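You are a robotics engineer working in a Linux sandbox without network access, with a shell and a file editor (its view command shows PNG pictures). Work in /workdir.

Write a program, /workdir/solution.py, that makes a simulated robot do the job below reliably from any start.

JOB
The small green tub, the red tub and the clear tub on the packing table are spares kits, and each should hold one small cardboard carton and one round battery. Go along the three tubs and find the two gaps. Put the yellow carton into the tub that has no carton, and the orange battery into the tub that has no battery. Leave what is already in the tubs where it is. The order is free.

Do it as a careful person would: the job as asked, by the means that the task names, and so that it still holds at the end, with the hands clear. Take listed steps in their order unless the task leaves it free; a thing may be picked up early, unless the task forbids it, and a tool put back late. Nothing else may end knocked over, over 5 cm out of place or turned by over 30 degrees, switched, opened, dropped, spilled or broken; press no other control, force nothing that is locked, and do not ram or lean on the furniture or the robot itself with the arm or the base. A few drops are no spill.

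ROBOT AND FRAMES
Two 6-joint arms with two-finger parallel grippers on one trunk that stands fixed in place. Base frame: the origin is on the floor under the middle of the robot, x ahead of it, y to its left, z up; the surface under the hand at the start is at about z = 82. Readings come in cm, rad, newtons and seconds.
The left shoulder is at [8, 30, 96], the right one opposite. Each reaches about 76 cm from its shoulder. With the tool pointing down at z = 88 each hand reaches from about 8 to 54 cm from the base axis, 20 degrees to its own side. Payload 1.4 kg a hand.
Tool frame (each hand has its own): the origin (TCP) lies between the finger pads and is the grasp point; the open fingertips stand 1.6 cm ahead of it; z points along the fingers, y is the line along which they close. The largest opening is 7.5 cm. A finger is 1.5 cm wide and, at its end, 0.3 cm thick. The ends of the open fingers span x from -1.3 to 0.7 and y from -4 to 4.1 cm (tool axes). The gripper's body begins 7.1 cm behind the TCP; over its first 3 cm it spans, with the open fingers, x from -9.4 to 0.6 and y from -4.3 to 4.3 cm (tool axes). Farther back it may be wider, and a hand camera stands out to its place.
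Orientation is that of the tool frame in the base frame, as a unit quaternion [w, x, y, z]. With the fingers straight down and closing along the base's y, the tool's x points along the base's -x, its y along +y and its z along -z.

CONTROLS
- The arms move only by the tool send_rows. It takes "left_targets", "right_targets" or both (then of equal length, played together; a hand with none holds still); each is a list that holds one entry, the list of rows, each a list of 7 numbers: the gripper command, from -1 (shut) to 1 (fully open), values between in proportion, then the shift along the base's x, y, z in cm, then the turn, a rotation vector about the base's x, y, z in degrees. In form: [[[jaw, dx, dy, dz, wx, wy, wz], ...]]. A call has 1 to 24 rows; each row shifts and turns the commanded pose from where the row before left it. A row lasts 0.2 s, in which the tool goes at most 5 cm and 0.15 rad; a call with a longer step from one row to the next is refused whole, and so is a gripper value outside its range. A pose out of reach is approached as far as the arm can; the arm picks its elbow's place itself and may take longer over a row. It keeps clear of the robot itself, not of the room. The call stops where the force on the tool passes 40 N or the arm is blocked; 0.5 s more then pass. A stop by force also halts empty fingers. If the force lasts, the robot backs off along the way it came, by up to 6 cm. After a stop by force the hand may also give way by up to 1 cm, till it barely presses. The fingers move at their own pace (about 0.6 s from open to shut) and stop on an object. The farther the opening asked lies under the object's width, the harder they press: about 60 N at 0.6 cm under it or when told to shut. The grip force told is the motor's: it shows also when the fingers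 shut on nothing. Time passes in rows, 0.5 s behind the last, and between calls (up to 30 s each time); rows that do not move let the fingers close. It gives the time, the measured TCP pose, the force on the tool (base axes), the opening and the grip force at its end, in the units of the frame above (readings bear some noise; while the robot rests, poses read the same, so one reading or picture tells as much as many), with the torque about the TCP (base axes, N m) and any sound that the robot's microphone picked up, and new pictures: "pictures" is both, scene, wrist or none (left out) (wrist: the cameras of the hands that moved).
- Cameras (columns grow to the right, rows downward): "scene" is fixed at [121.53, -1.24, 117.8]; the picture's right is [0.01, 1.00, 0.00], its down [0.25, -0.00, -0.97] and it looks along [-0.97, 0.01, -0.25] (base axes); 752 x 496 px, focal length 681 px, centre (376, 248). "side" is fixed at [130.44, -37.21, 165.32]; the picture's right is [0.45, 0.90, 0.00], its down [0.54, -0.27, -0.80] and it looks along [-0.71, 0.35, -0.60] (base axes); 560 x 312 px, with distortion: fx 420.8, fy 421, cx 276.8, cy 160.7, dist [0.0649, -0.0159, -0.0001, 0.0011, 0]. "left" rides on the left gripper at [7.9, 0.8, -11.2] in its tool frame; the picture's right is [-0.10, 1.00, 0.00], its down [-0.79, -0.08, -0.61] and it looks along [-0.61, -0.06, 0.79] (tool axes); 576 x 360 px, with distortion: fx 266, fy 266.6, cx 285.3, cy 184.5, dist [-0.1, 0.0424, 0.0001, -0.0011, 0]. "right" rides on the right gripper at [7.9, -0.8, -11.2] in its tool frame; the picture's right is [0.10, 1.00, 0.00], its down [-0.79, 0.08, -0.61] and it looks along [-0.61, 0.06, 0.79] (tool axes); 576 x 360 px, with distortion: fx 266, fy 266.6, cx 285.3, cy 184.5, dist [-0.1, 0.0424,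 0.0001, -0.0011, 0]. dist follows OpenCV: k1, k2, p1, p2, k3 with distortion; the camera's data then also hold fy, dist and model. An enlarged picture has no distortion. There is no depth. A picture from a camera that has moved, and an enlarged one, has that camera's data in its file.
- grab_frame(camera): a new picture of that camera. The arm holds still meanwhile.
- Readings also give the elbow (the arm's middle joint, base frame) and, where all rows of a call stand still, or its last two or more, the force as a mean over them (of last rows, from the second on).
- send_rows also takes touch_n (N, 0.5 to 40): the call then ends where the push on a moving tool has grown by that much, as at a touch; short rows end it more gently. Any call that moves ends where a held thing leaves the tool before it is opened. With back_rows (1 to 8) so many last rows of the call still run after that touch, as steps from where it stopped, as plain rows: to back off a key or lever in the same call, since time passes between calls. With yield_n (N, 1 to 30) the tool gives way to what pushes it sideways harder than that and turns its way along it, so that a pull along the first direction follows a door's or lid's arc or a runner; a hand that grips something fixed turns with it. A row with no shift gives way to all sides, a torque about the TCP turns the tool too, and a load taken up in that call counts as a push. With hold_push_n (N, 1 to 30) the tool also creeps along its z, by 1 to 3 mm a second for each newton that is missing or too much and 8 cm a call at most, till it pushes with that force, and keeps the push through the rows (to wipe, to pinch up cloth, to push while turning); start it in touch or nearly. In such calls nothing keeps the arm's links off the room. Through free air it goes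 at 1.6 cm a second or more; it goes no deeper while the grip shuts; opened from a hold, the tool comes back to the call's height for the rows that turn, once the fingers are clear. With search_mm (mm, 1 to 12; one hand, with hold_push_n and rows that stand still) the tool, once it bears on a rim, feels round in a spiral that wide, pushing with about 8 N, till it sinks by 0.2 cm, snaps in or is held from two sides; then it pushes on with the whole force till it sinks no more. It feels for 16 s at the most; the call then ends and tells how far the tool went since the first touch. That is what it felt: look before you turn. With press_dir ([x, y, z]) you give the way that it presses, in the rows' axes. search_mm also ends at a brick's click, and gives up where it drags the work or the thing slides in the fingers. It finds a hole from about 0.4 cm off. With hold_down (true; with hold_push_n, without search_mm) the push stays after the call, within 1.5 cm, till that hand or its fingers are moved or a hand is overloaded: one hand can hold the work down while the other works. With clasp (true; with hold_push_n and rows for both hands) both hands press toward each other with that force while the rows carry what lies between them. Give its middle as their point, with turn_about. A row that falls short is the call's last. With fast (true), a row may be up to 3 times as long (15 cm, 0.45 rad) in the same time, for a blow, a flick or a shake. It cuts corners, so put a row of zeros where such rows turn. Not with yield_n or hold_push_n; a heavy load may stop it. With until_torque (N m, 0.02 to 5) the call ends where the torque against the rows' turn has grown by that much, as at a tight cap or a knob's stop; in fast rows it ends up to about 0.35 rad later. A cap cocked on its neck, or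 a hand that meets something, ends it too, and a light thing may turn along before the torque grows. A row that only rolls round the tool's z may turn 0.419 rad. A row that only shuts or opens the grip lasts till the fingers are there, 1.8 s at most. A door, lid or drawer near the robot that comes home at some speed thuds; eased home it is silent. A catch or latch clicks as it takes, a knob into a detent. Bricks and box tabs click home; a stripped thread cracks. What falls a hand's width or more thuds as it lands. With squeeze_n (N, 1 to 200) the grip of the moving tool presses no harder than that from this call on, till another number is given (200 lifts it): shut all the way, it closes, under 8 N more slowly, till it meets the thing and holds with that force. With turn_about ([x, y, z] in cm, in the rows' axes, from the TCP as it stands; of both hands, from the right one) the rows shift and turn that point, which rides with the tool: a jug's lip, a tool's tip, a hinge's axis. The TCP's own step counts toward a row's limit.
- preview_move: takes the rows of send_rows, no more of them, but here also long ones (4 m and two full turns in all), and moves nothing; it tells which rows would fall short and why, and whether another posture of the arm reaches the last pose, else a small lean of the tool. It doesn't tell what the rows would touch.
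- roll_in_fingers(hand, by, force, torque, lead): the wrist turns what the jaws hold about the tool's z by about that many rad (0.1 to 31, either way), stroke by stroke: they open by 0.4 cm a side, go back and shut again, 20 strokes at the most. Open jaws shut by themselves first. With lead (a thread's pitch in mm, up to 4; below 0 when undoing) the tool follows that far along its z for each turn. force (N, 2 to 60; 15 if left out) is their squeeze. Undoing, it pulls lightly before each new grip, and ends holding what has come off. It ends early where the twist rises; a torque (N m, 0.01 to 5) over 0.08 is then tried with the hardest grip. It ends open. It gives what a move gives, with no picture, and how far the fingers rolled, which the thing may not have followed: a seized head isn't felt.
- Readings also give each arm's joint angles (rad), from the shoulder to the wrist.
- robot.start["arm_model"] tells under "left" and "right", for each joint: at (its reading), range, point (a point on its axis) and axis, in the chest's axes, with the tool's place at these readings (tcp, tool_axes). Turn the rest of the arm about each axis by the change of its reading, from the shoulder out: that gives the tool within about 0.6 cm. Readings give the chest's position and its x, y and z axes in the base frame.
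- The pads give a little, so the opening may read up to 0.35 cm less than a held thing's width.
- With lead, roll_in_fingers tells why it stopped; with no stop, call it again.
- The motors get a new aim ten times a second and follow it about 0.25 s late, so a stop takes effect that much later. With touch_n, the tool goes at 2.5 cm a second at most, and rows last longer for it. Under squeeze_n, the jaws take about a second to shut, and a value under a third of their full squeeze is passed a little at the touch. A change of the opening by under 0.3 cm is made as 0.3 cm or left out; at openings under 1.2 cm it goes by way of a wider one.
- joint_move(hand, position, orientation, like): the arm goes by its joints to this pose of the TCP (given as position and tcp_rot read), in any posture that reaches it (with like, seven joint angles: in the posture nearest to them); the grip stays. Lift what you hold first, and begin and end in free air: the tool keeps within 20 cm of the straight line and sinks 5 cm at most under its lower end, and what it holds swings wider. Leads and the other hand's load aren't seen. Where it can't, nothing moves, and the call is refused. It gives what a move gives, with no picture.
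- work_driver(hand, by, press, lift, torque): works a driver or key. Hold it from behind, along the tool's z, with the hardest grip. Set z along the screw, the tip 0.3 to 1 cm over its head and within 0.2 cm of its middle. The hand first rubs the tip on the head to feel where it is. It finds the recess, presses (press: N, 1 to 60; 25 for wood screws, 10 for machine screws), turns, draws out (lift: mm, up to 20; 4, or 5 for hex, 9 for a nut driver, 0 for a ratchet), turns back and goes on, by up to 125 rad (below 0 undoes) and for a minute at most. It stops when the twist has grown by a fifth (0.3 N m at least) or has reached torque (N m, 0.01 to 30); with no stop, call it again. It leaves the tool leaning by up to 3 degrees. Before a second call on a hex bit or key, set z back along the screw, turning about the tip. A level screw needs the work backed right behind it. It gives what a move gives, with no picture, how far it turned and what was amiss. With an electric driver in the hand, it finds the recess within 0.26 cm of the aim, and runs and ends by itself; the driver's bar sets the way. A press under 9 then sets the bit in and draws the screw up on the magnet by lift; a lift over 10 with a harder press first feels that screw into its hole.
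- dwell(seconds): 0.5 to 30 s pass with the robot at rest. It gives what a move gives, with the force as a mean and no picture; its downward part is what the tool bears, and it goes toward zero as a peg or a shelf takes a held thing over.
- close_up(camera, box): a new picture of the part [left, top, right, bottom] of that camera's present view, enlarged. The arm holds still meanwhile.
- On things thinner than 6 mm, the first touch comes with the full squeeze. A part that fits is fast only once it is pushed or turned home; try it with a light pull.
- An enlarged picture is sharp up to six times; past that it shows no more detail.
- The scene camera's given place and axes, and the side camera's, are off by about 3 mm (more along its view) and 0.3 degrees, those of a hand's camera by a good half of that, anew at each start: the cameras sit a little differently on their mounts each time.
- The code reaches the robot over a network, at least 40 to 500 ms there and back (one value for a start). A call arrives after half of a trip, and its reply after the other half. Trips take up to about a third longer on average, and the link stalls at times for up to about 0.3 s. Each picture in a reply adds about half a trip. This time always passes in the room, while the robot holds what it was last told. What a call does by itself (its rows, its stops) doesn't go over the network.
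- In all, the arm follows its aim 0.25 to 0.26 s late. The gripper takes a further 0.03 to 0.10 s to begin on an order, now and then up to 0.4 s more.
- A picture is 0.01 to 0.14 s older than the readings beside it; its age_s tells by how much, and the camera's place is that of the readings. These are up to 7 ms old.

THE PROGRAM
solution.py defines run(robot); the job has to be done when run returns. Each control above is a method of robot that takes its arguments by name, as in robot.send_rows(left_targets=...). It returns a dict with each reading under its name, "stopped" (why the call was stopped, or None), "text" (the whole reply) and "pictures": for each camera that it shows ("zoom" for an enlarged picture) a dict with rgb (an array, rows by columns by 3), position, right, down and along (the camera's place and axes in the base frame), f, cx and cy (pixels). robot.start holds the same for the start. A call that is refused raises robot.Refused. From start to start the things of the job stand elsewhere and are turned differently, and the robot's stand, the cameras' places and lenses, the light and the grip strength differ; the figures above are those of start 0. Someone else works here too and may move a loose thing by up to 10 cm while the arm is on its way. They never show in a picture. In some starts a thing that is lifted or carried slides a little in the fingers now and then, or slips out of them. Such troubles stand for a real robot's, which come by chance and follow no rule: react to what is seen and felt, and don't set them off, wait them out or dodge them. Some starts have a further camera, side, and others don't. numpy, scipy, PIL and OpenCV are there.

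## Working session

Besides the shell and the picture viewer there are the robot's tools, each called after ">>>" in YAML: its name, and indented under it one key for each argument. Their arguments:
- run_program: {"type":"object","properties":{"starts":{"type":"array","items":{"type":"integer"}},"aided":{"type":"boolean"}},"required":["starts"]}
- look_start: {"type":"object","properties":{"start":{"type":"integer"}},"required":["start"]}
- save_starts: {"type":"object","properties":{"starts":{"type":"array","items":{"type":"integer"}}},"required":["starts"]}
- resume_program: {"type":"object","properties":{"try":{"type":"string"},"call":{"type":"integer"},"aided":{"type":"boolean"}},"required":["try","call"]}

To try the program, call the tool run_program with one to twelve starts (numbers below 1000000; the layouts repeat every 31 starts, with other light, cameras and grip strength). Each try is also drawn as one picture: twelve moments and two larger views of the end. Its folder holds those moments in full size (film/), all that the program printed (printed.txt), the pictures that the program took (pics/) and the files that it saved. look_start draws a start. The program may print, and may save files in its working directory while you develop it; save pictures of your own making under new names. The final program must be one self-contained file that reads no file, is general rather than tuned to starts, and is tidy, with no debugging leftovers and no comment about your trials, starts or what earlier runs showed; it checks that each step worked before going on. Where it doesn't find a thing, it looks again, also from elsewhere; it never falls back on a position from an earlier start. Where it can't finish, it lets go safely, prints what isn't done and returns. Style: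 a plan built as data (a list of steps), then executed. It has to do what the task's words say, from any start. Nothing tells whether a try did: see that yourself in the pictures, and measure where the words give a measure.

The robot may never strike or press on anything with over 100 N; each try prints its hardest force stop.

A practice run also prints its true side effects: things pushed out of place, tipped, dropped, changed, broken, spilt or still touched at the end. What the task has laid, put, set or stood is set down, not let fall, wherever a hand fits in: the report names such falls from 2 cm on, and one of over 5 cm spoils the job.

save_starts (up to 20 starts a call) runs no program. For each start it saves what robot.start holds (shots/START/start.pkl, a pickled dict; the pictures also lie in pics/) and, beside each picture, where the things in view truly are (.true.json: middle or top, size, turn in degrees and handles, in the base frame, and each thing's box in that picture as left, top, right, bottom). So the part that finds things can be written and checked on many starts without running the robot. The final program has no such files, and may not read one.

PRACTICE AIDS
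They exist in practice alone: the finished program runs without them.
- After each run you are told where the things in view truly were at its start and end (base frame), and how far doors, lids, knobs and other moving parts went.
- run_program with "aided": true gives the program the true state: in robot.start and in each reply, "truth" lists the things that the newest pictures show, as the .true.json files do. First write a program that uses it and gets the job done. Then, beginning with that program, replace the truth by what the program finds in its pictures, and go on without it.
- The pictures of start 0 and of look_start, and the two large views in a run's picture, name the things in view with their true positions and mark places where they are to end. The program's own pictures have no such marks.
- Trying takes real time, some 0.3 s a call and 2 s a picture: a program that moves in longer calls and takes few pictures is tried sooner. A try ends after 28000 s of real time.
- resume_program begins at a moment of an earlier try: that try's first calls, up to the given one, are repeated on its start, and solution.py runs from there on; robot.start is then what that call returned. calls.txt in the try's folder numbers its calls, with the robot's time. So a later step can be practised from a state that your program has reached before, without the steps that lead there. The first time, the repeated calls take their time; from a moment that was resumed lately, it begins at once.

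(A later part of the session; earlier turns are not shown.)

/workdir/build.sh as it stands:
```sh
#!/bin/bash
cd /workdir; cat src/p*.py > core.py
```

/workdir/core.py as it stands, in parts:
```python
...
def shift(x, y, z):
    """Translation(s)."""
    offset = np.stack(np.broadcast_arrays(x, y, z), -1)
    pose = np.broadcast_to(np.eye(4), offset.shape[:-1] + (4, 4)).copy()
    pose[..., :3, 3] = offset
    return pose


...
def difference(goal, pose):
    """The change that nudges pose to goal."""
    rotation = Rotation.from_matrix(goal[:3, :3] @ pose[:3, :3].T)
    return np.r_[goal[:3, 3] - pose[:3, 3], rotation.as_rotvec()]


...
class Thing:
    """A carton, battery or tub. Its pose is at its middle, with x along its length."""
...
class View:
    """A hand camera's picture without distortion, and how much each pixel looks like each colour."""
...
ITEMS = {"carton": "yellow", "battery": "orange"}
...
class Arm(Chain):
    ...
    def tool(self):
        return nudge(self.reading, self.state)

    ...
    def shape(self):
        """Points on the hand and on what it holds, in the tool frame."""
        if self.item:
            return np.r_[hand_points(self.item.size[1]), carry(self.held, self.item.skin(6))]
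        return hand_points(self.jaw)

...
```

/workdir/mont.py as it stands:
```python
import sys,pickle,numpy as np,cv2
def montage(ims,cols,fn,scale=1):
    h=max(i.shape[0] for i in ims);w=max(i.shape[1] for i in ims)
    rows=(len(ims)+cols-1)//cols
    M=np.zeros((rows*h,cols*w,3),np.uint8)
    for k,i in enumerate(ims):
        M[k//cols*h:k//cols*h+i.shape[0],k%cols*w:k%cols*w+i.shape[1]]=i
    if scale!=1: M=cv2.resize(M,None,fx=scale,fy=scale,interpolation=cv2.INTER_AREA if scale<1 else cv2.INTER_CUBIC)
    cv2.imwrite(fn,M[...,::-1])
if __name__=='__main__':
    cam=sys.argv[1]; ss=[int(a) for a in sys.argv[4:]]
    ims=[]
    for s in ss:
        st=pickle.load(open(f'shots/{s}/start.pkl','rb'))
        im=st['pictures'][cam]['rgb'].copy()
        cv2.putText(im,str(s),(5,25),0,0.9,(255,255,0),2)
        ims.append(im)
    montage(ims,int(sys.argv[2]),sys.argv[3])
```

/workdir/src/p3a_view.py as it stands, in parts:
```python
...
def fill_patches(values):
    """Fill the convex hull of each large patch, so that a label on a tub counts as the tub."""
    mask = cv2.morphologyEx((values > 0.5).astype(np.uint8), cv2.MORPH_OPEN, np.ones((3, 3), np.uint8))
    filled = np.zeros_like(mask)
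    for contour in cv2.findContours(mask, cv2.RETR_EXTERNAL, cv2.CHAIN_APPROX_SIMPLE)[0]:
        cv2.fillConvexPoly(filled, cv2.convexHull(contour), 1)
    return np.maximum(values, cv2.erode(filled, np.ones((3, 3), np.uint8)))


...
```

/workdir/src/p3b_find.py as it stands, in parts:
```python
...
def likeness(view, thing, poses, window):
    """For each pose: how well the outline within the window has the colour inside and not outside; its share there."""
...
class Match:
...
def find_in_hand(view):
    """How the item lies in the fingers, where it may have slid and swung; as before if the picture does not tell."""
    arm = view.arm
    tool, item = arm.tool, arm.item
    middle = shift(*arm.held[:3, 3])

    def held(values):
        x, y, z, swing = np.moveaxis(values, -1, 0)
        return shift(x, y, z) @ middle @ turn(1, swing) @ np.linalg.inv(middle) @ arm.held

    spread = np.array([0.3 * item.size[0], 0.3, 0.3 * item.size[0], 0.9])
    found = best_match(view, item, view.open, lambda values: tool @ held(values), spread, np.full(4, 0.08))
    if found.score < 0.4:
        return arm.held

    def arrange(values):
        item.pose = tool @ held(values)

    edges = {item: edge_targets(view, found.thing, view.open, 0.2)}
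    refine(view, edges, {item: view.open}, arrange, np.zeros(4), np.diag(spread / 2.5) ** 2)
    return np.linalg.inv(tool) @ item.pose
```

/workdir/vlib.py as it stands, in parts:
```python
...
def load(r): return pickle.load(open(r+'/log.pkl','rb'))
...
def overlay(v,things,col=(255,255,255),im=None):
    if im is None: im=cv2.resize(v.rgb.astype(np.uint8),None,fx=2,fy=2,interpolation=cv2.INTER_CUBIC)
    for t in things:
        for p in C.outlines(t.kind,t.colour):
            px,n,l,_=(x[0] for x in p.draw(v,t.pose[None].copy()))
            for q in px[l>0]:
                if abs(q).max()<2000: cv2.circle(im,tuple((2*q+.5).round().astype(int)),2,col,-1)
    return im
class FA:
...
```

>>> run_program:
  starts: [28]
  aided: true

```text
start 28: the program ran to its end; ended at 354 s after 148 calls; force stops 0; side effects: none; picture: runs/009_start28/film.png
truly, at the start (base frame, cm): valve carton middle [52.4, 3.0, 83.4], turned -134.0 degrees; finished badge tub middle [54.7, -10.2, 83.7], turned 45.0 degrees; rechargeable cell middle [47.0, 12.8, 82.7], turned 47.0 degrees; weak valve tub middle [66.0, 10.0, 84.0], turned 90.0 degrees; postal scale on button middle [53.7, -24.5, 85.6], slid to -0.0 (shut 0.0, open 0.2); postal scale tare button middle [53.7, -39.5, 85.6], slid to -0.0 (shut 0.0, open 0.2); rechargeable cell middle [59.6, 25.0, 83.1], turned 90.0 degrees; postal scale middle [63.0, -32.0, 83.7], turned -90.0 degrees; food box middle [64.0, 25.0, 85.0], turned -180.0 degrees; scale pan middle [66.5, -32.0, 86.6], slid to -0.0 (shut -0.2, open 0.8); valve carton middle [66.5, 25.0, 83.8], turned 90.0 degrees; rechargeable cell middle [56.8, -8.1, 83.1], turned 45.0 degrees; valve carton middle [63.5, 10.0, 83.8], turned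 90.0 degrees; packed mailer middle [56.0, -57.0, 83.5], turned -86.0 degrees; stationery drawer middle [62.2, -53.7, 69.8], slid to 0.0 (shut 0.0, open 33.6); mailer drawer middle [62.2, 5.0, 69.8], slid to 0.0 (shut 0.0, open 33.6)
truly, at the end (base frame, cm): valve carton middle [53.7, -11.5, 83.8], turned 44.0 degrees; finished badge tub middle [54.7, -10.2, 83.7], turned 45.0 degrees; rechargeable cell middle [71.4, 10.9, 83.1], turned -2.0 degrees; weak valve tub middle [66.0, 10.0, 84.0], turned 90.0 degrees; postal scale tare button middle [53.7, -39.5, 85.6], slid to -0.0 (shut 0.0, open 0.2); postal scale on button middle [53.7, -24.5, 85.6], slid to -0.0 (shut 0.0, open 0.2); rechargeable cell middle [59.6, 25.0, 83.1], turned 90.0 degrees; postal scale middle [63.0, -32.0, 83.7], turned -90.0 degrees; packed mailer middle [56.0, -57.0, 83.5], turned -86.0 degrees; food box middle [64.0, 25.0, 85.0], turned -180.0 degrees; scale pan middle [66.5, -32.0, 86.6], slid to -0.0 (shut -0.2, open 0.8); valve carton middle [66.5, 25.0, 83.8], turned 90.0 degrees; rechargeable cell middle [56.8, -8.1, 83.1], turned 45.0 degrees; valve carton middle [63.2, 10.0, 83.8], turned 90.0 degrees
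truly, parts that move: postal scale on button slides from 0 (shut) to 2 (open) mm: -0 at the start, -0 to -0 on the way, -0 at the end; postal scale tare button slides from 0 (shut) to 2 (open) mm: -0 at the start, -0 to -0 on the way, -0 at the end; scale pan slides from -2 (shut) to 8 (open) mm: -0 at the start, -0 to -0 on the way, -0 at the end; stationery drawer slides from 0 (shut) to 336 (open) mm: 0 at the start, 0 to 0 on the way, 0 at the end; mailer drawer slides from 0 (shut) to 336 (open) mm: 0 at the start, 0 to 0 on the way, 0 at the end; upper die slides from -2 (shut) to 57 (open) mm: 55 at the start, 55 to 55 on the way, 55 at the end; sealer arm turns from 14 (shut) to 0 (open) degrees: 14 at the start, 14 to 14 on the way, 14 at the end; badge press lever turns from 55 (shut) to 0 (open) degrees: 55 at the start, 55 to 55 on the way, 55 at the end
108s Going again: the yellow carton has moved.
196s Going again: the yellow carton or the green tub has shifted.
looks 28 real 400
```

```bash
cd /workdir; cut -c1-210 runs/009_start28/events.txt
cat > show2.py <<'E'
import sys,pickle,cv2,numpy as np,core as C
from vlib import FA,overlay
from mont import montage
def view_of(e):
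    a=FA(e['reading']); a.state=e['state']; a.opening=e['opening']; return C.View(e['pic'],a)
if __name__=='__main__':
    log=pickle.load(open('runs/'+sys.argv[1]+'/log2.pkl','rb'))
    idx=eval(sys.argv[2]) if len(sys.argv)>2 else range(len(log)); cols=int(sys.argv[3]) if len(sys.argv)>3 else 4
    ims=[]
    for i in idx:
        e=log[i]; v=view_of(e); im=overlay(v,[C.Thing(*t[:3]) for t in e['things']])
        if e['item']: overlay(v,[C.Thing(e['item'],C.ITEMS[e['item']],v.arm.tool@e['held'])],(0,255,255),im)
        im=im[:560].copy(); cv2.putText(im,f"{i} {e['tag'][-22:]}",(5,550),0,1.4,(255,255,0),3); ims.append(im)
    montage(ims,cols,'v/a.png',1500/1152/cols)
E
python show2.py 009_start28
```

```text
   5.1 LOOK 0 l find_tubs>tub>locate tool [50.28 17.81 99.76] err [-0.03  0.02  0.49] [-0.4 -1.4 -0.1] ['green tub', 'red tub', 'yellow carton', 'orange battery']
   7.9 LOOK 1 l find_tubs>tub>locate tool [49.75 17.91 98.31] err [-0.03  0.    0.48] [-0.2 -1.4 -0.2] ['green tub', 'red tub', 'yellow carton', 'orange battery']
   7.9 PRINT Done: find the three tubs.
  20.6 LOOK 2 r inspect tool [ 51.22 -13.46  99.9 ] err [ 0.01 -0.22  0.15] [-1.5  1.6  0.5] ['green tub', 'red tub', 'yellow carton', 'clear tub']
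  35.5 LOOK 3 r inspect tool [ 50.76 -10.64  98.71] err [-0.06 -0.13 -0.23] [-1.9  1.6  0.5] ['green tub', 'blue battery']
  35.5 PRINT Done: look into the green tub.
  49.0 LOOK 4 l inspect tool [59.05 13.66 98.42] err [0.03 0.24 0.63] [-0.5 -1.3 -0.8] ['red tub', 'yellow carton', 'orange battery']
  63.7 LOOK 5 l inspect tool [58.27 10.9  97.55] err [ 0.04 -0.22  0.77] [-0.6 -1.  -1.2] ['red tub', 'orange battery', 'blue carton']
  63.7 PRINT Done: look into the red tub.
  72.7 LOOK 6 l inspect tool [58.25 26.81 97.99] err [0.01 0.08 0.46] [-0.5 -1.8 -0.9] ['red tub', 'orange battery', 'clear tub']
  72.7 PRINT Done: look into the clear tub.
  72.7 PRINT The green tub has no carton.
  72.7 PRINT Done: find the tub that has no carton.
  72.7 PRINT The red tub has no battery.
  72.7 PRINT Done: find the tub that has no battery.
  78.6 LOOK 7 l fill_gap>locate tool [48.93  6.79 98.62] err [-0.08  0.19  0.49] [-0.7 -2.  -0.4] ['green tub', 'yellow carton', 'orange battery', 'blue battery']
  78.6    best_of cost 1.4 [ 0.17 -0.02 -0.24  4.43 -2.29 -0.   -1.57  0.   -0.01  0.12]
 108.2    settle z89.1 miss [-0.12 -0.04 -0.12] lead [-0.02  0.19  0.09]
 108.2 LOOK 8 r fill_gap>pick tool [52.61  2.62 89.45] err [-0.03 -0.32 -0.04] [-3.5  0.9 -0.5] ['red tub', 'yellow carton', 'orange battery', 'blue carton', 'clear tub', 'green battery']
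 108.2 PRINT Going again: the yellow carton has moved.
 129.6 LOOK 9 l fill_gap>locate tool [43.53 11.28 99.87] err [-0.25  0.16  0.61] [-0.5 -1.9 -0.2] ['green tub', 'yellow carton', 'orange battery', 'blue battery']
 129.6    best_of cost 1.3 [-0.19  0.37 -0.22  4.57 -2.58  0.    1.57 -0.    0.01  0.1 ]
 157.1    settle z89.1 miss [-0.15 -0.01 -0.03] lead [-0.17  0.31 -0.03]
 157.1 LOOK 10 r fill_gap>pick tool [46.87  8.05 88.61] err [ 0.06 -0.11 -0.62] [-3.   0.6 -0.1] ['yellow carton', 'orange battery', 'green battery']
 160.1    settle z89.1 miss [ 0.07 -0.06  0.02] lead [0.07 0.25 0.52]
 161.2    settle z87.6 miss [ 0.03 -0.11 -0.01] lead [0.1  0.14 0.51]
 161.2 LOOK 11 r fill_gap>pick>descend tool [46.63  7.85 87.6 ] err [-0.01 -0.09 -0.67] [-2.9  0.6 -0.1] ['yellow carton', 'orange battery', 'green battery']
 163.3    settle z87.6 miss [0.   0.02 0.12] lead [0.1  0.16 0.63]
 165.6    settle z86.1 miss [0.12 0.01 0.19] lead [0.18 0.15 0.5 ]
 165.6 LOOK 12 r fill_gap>pick>descend tool [46.57  7.69 85.97] err [-0.06 -0.08 -0.64] [-2.8  0.3 -0.1] ['yellow carton', 'orange battery']
 170.9    settle z86.1 miss [-0.03 -0.05  0.12] lead [ 0.03 -0.07 -0.5 ]
 174.1    settle z84.6 miss [0.08 0.   0.2 ] lead [0.24 0.18 0.21]
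 177.1    set_jaw 0.00 -> 2.73
 178.7 LOOK 13 r fill_gap>pick tool [46.59  7.56 91.33] err [-0.04 -0.09 -0.51] [-2.6  0.2 -0.2] ['orange battery', 'green battery']
 178.7    held change [0.65 0.17 0.83] [ 0. 33. -0.] opening 2.73
 178.7    best_of cost 1.5 [-1.69 -0.02  1.57 -0.11  0.    0.1 ]
 196.2    settle z90.6 miss [-0.03 -0.06 -0.  ] lead [ 0.29 -0.29  0.53]
 196.2 LOOK 14 r fill_gap>set_down tool [ 52.4  -11.07  90.74] err [ 0.04 -0.56 -0.33] [-1.2  1.2 -0.1] ['green tub', 'blue battery']
 196.2    held change [-0.99 -0.07 -1.26] [ -0. -33.   0.] opening 2.7
 196.2 PRINT Going again: the yellow carton or the green tub has shifted.
 200.9    best_of cost 0.6 [-1.52  0.    1.57 -0.   -0.01  0.1 ]
 206.8    settle z89.2 miss [-0.03  0.01  0.13] lead [ 0.07  0.02 -0.57]
 206.8 LOOK 15 r fill_gap>set_down tool [ 52.54 -10.25  88.95] err [-0.06 -0.41 -0.4 ] [-1.3  0.7 -0.1] ['green tub', 'blue battery']
 206.8    held change [ 0.1 -0.  -0.2] [0. 1. 0.] opening 2.7
 210.0    settle z89.0 miss [0.08 0.01 0.09] lead [ 0.1  -0.15 -0.61]
 214.4    settle z87.5 miss [-0.01  0.12  0.18] lead [0.15 0.05 0.75]
 214.4 LOOK 16 r fill_gap>set_down>descend tool [ 52.85 -10.72  87.21] err [-0.06 -0.42 -0.5 ] [-1.3  0.7 -0.1] ['green tub', 'blue battery']
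 216.4    settle z87.5 miss [-0.    0.09 -0.11] lead [0.15 0.15 0.64]
 217.8    settle z86.0 miss [-0.03  0.03 -0.29] lead [0.11 0.18 0.35]
 217.8 LOOK 17 r fill_gap>set_down>descend tool [ 52.9  -10.62  86.3 ] err [-0.04 -0.43 -0.48] [-1.2  0.6 -0.2] ['green tub', 'blue battery']
 219.6    settle z86.0 miss [-0.01  0.02 -0.13] lead [0.1  0.2  0.21]
 223.2    settle z84.5 miss [ 0.01 -0.01  0.13] lead [-0.08 -0.12 -0.67]
 224.2    touch_down depth 0.50 z84.33 lead [-0.1  -0.01 -0.87]
 225.9    set_jaw 3.60 -> 3.60
 241.7 LOOK 18 r fill_gap>locate tool [ 50.54 -13.23  99.57] err [-0.11 -0.   -0.11] [-1.4  1.2  0.1] ['green tub', 'red tub', 'yellow carton', 'blue battery', 'blue carton', 'clear tub', 'green battery']
 241.7 PRINT Done: put the yellow carton into its tub.
 256.9 LOOK 19 l fill_gap>locate tool [44.77 15.09 99.88] err [-0.09  0.34  0.67] [-0.4 -1.6 -0.1] ['green tub', 'red tub', 'yellow carton', 'orange battery', 'blue battery', 'blue carton']
 256.9    best_of cost 5.1 [-1.25  0.47  0.07  3.16  4.45  1.26  1.67 -0.1  -0.69  1.14]
 276.0    settle z88.3 miss [-0.05  0.13 -0.35] lead [-0.13  0.21 -0.51]
 276.0 LOOK 20 l fill_gap>pick tool [45.38 14.25 88.48] err [-0.19  0.18  0.55] [ 0.  -1.4 -0.4] ['green tub', 'red tub', 'orange battery', 'blue carton', 'clear tub']
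 278.2    settle z88.3 miss [ 0.   -0.11  0.16] lead [-0.13  0.11 -0.34]
 279.4    settle z86.8 miss [-0.01  0.    0.08] lead [-0.13  0.11 -0.26]
 279.4 LOOK 21 l fill_gap>pick>descend tool [45.58 14.58 86.62] err [-0.17  0.17  0.5 ] [ 0.1 -1.3 -0.4] ['green tub', 'red tub', 'orange battery']
 279.4    settle z86.8 miss [-0.03  0.03  0.13] lead [-0.13  0.11 -0.26]
 281.5    settle z85.3 miss [-0.01 -0.06 -0.22] lead [-0.14  0.05 -0.48]
 281.5 LOOK 22 l fill_gap>pick>descend tool [45.57 14.69 85.49] err [-0.16  0.19  0.52] [ 0.1 -1.3 -0.4] ['green tub', 'red tub', 'orange battery']
 283.5    settle z85.3 miss [ 0.09 -0.01  0.03] lead [-0.05  0.04 -0.45]
 287.7    settle z83.8 miss [-0.02  0.01 -0.29] lead [-0.2   0.03 -1.65]
 288.7    touch_down depth 1.20 z84.05 lead [-0.2   0.03 -1.31]
 290.5    set_jaw 1.90 -> 2.00
 291.5    touch_down depth 0.50 z84.02 lead [-0.11  0.14 -0.91]
 293.9    set_jaw 0.00 -> 1.30
 295.7 LOOK 23 l fill_gap>pick tool [45.51 14.73 89.27] err [-0.09  0.29  0.56] [ 0.2 -1.3 -0.4] ['green tub', 'red tub', 'blue carton', 'clear tub', 'blue carton']
 295.7    held change [0.14 0.01 0.09] [-0.  2. -0.] opening 1.3
 295.7    best_of cost 3.5 [ 4.35  1.24  1.71 -0.12 -0.68  1.03]
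 307.4    settle z90.0 miss [-0.03  0.11  0.34] lead [0.11 0.14 0.43]
 307.4 LOOK 24 l fill_gap>set_down tool [69.87 13.09 89.58] err [0.   0.2  0.44] [ 0.4 -0.6 -0.3] ['red tub', 'blue carton']
 307.4    held change [0.03 0.   0.04] [-0.  1.  0.] opening 1.3
 311.5    settle z90.0 miss [ 0.05  0.   -0.04] lead [0.15 0.21 0.16]
 312.8    settle z88.5 miss [-0.03 -0.01  0.27] lead [0.12 0.2  0.43]
 312.8 LOOK 25 l fill_gap>set_down>descend tool [70.03 12.9  88.19] err [-0.04  0.11  0.41] [ 0.3 -0.4 -0.3] ['red tub', 'blue carton']
 322.8    settle z88.5 miss [-0.04 -0.08 -0.19] lead [0.1  0.07 0.06]
 324.5    settle z87.0 miss [-0.04  0.12 -0.26] lead [ 0.06  0.18 -0.2 ]
 324.5 LOOK 26 l fill_gap>set_down>descend tool [70.1  13.02 87.37] err [-0.03  0.19  0.53] [-0.1 -0.2 -0.4] ['red tub']
 329.4    settle z87.0 miss [-0.04  0.05 -0.22] lead [-0.06 -0.22 -0.4 ]
 331.7    settle z85.5 miss [ 0.02 -0.06  0.01] lead [-0.05 -0.28 -0.39]
 334.4    touch_down depth 0.84 z84.79 lead [-0.16 -0.07 -0.54]
 336.4    set_jaw 2.20 -> 2.17
 342.3 LOOK 27 l fill_gap>locate tool [63.3  14.78 97.03] err [0.13 0.28 0.61] [-0.4 -0.6  0.1] ['red tub', 'orange battery', 'blue carton']
 342.3 PRINT Done: put the orange battery into its tub.
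 353.4 PRINT Done: move the hands clear.
```

View /workdir/v/a.png

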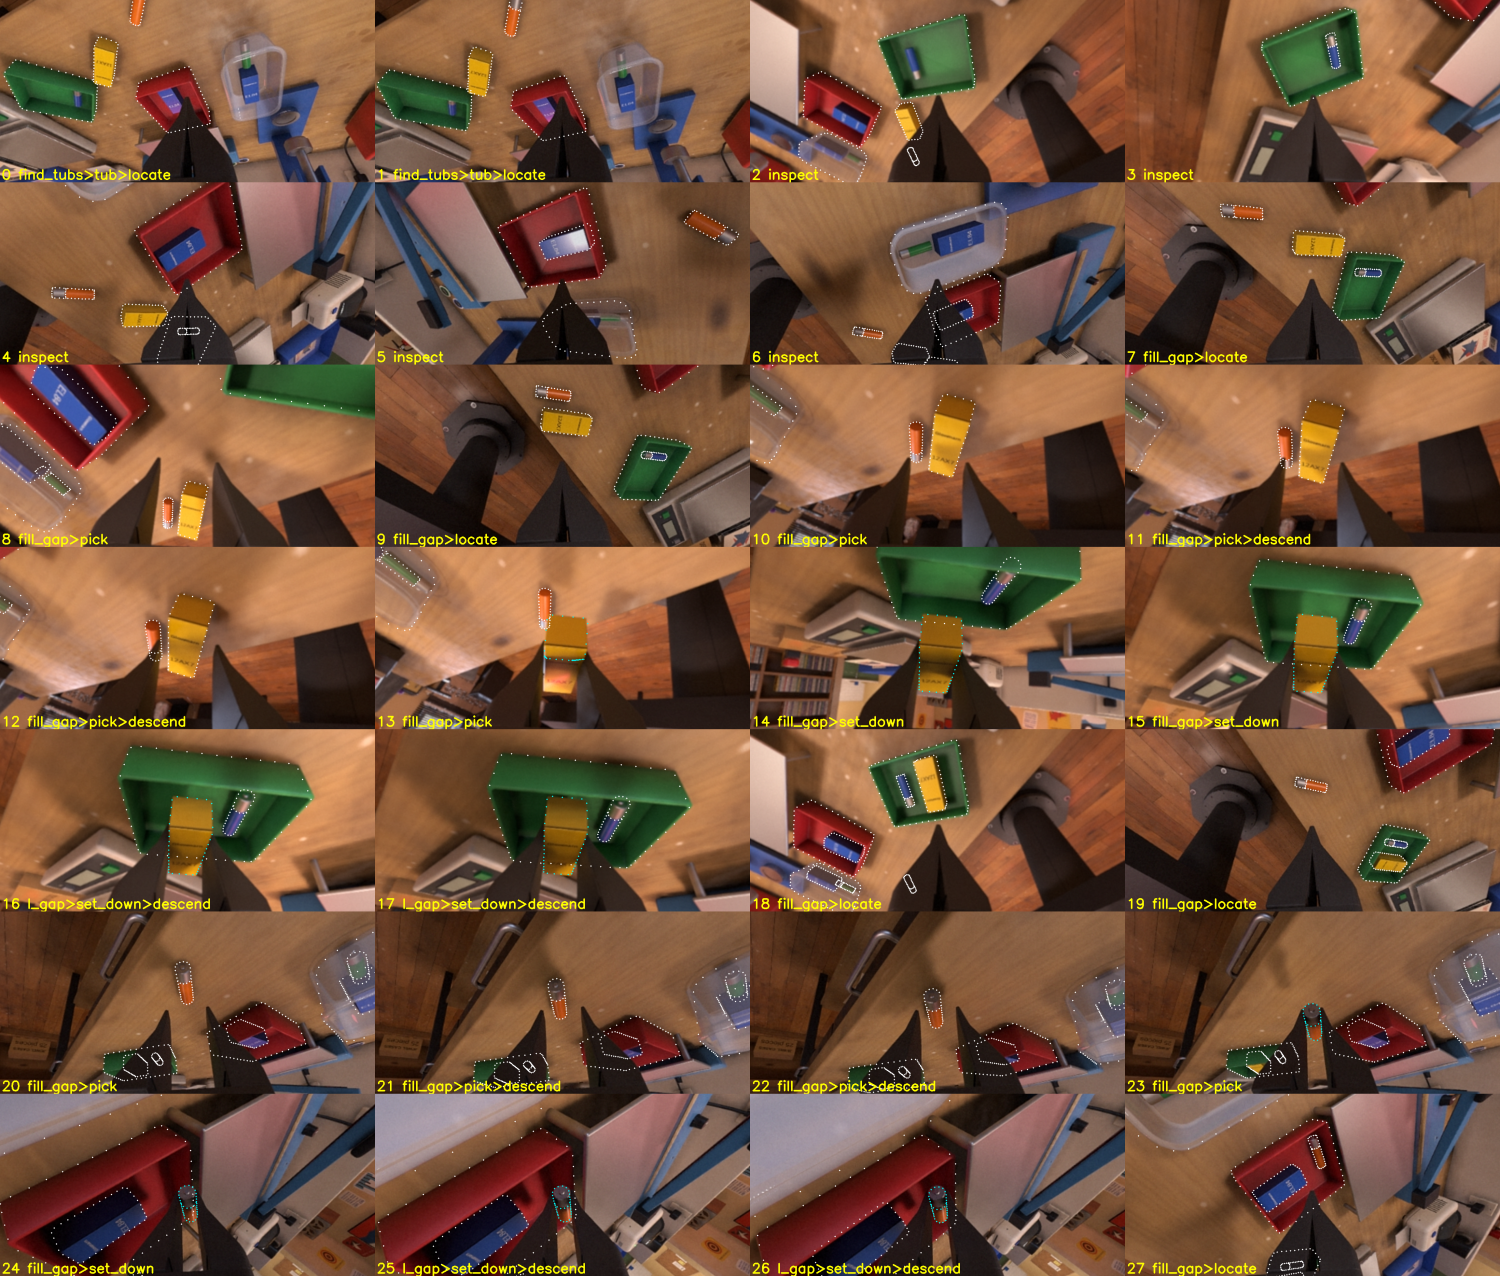

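```bash
cd /workdir; cat > t9.py <<'E'
import sys,pickle,cv2,numpy as np,core as C
from show2 import view_of
from mont import montage
log=pickle.load(open('runs/009_start28/log2.pkl','rb'))
ims=[]
for i,box,col in((13,(220,90,380,310),'yellow'),(5,(200,30,360,250),'blue'),(24,(30,120,330,340),'blue'),(24,(230,130,350,280),'orange')):
    v=view_of(log[i]); x0,y0,x1,y1=box
    a=v.rgb[y0:y1,x0:x1].astype(np.uint8); m=(v.maps[col]*255)[y0:y1,x0:x1].astype(np.uint8)
    ims.append(cv2.resize(np.vstack([a,np.dstack([m]*3)]),None,fx=2,fy=2))
    if i==13: print(v.rgb[205:290:6,298].round().tolist())
    if i==5: print(v.rgb[120,262:330:6].round().tolist())
h=max(i.shape[0] for i in ims)
cv2.imwrite('v/a.png',np.hstack([np.pad(i,((0,h-i.shape[0]),(0,4),(0,0))) for i in ims])[...,::-1])
E
python t9.py
```

```text
[[200.0, 117.0, 55.0], [213.0, 133.0, 56.0], [227.0, 147.0, 55.0], [238.0, 161.0, 64.0], [93.0, 45.0, 26.0], [67.0, 35.0, 21.0], [26.0, 13.0, 8.0], [27.0, 14.0, 8.0], [30.0, 17.0, 12.0], [28.0, 16.0, 12.0], [31.0, 18.0, 14.0], [75.0, 59.0, 59.0], [92.0, 71.0, 72.0], [50.0, 31.0, 21.0], [46.0, 29.0, 19.0]]
[[137.0, 68.0, 67.0], [133.0, 53.0, 52.0], [133.0, 51.0, 48.0], [130.0, 51.0, 49.0], [129.0, 54.0, 54.0], [129.0, 56.0, 53.0], [127.0, 56.0, 54.0], [129.0, 60.0, 58.0], [126.0, 58.0, 57.0], [124.0, 60.0, 57.0], [120.0, 61.0, 59.0], [113.0, 59.0, 57.0]]
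```

View /workdir/v/a.png

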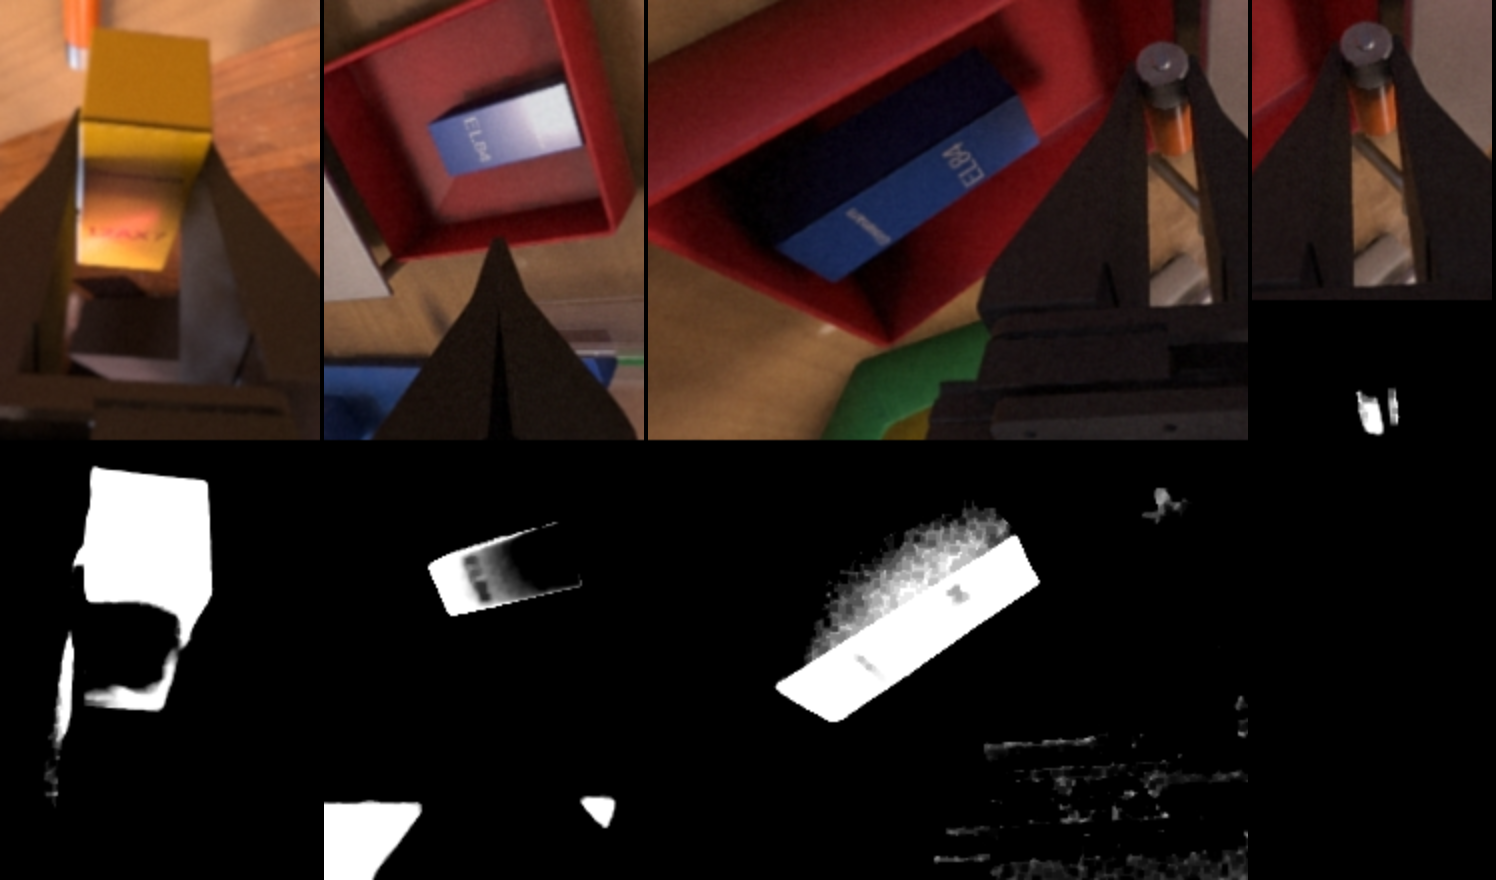

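```bash
cd /workdir; python - <<'E'
def sub(f,a,b):
    s=open(f).read(); assert s.count(a)==1,(f,a,s.count(a)); open(f,'w').write(s.replace(a,b))
f='/workdir/src/p3b_find.py'
sub(f,'''    middle = shift(*arm.held[:3, 3])
''','''    middle = shift(*arm.held[:3, 3])
    paint = cv2.morphologyEx(view.maps[item.colour] * view.open, cv2.MORPH_CLOSE, np.ones((9, 9), np.uint8))
    view.maps[item.colour] = np.maximum(view.maps[item.colour], fill_patches(paint))
''')
sub('/workdir/src/p3a_view.py','so that a label on a tub counts as the tub','so that a label or a gleam counts as what it lies on')
E
./build.sh; cat > t10.py <<'E'
import sys,pickle,glob,cv2,numpy as np,core as C
from show2 import view_of
np.set_printoptions(precision=2,suppress=True,linewidth=200)
for r in sorted(sum([glob.glob('runs/'+a+'*/log2.pkl') for a in sys.argv[1:]],[])):
  for i,e in enumerate(pickle.load(open(r,'rb'))):
    if e['in_hand']:
        v=view_of(e); a=v.arm; a.item=C.Thing(e['item'],C.ITEMS[e['item']],np.eye(4)); a.held=e['held0']
        h=C.find_in_hand(v); d=C.difference(h,e['held0'])
        sc=[C.likeness(v,a.item,(a.tool@x)[None],v.open)[0][0] for x in(e['held0'],h)]
        print(r[5:-9],i,e['item'],d[:3],np.degrees(d[4]).round(0),np.array(sc))
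E
python t10.py 009
```

```text
009_start28 13 carton [0.69 0.17 0.89] 34.0 [0.32 0.95]
009_start28 14 carton [-0.97 -0.07 -1.29] -32.0 [0.76 0.9 ]
009_start28 15 carton [ 0.1 -0.  -0.2] 1.0 [0.91 0.9 ]
009_start28 23 battery [0.14 0.01 0.08] 2.0 [0.64 0.86]
009_start28 24 battery [ 0.06 -0.   -0.01] 2.0 [0.69 0.73]
```

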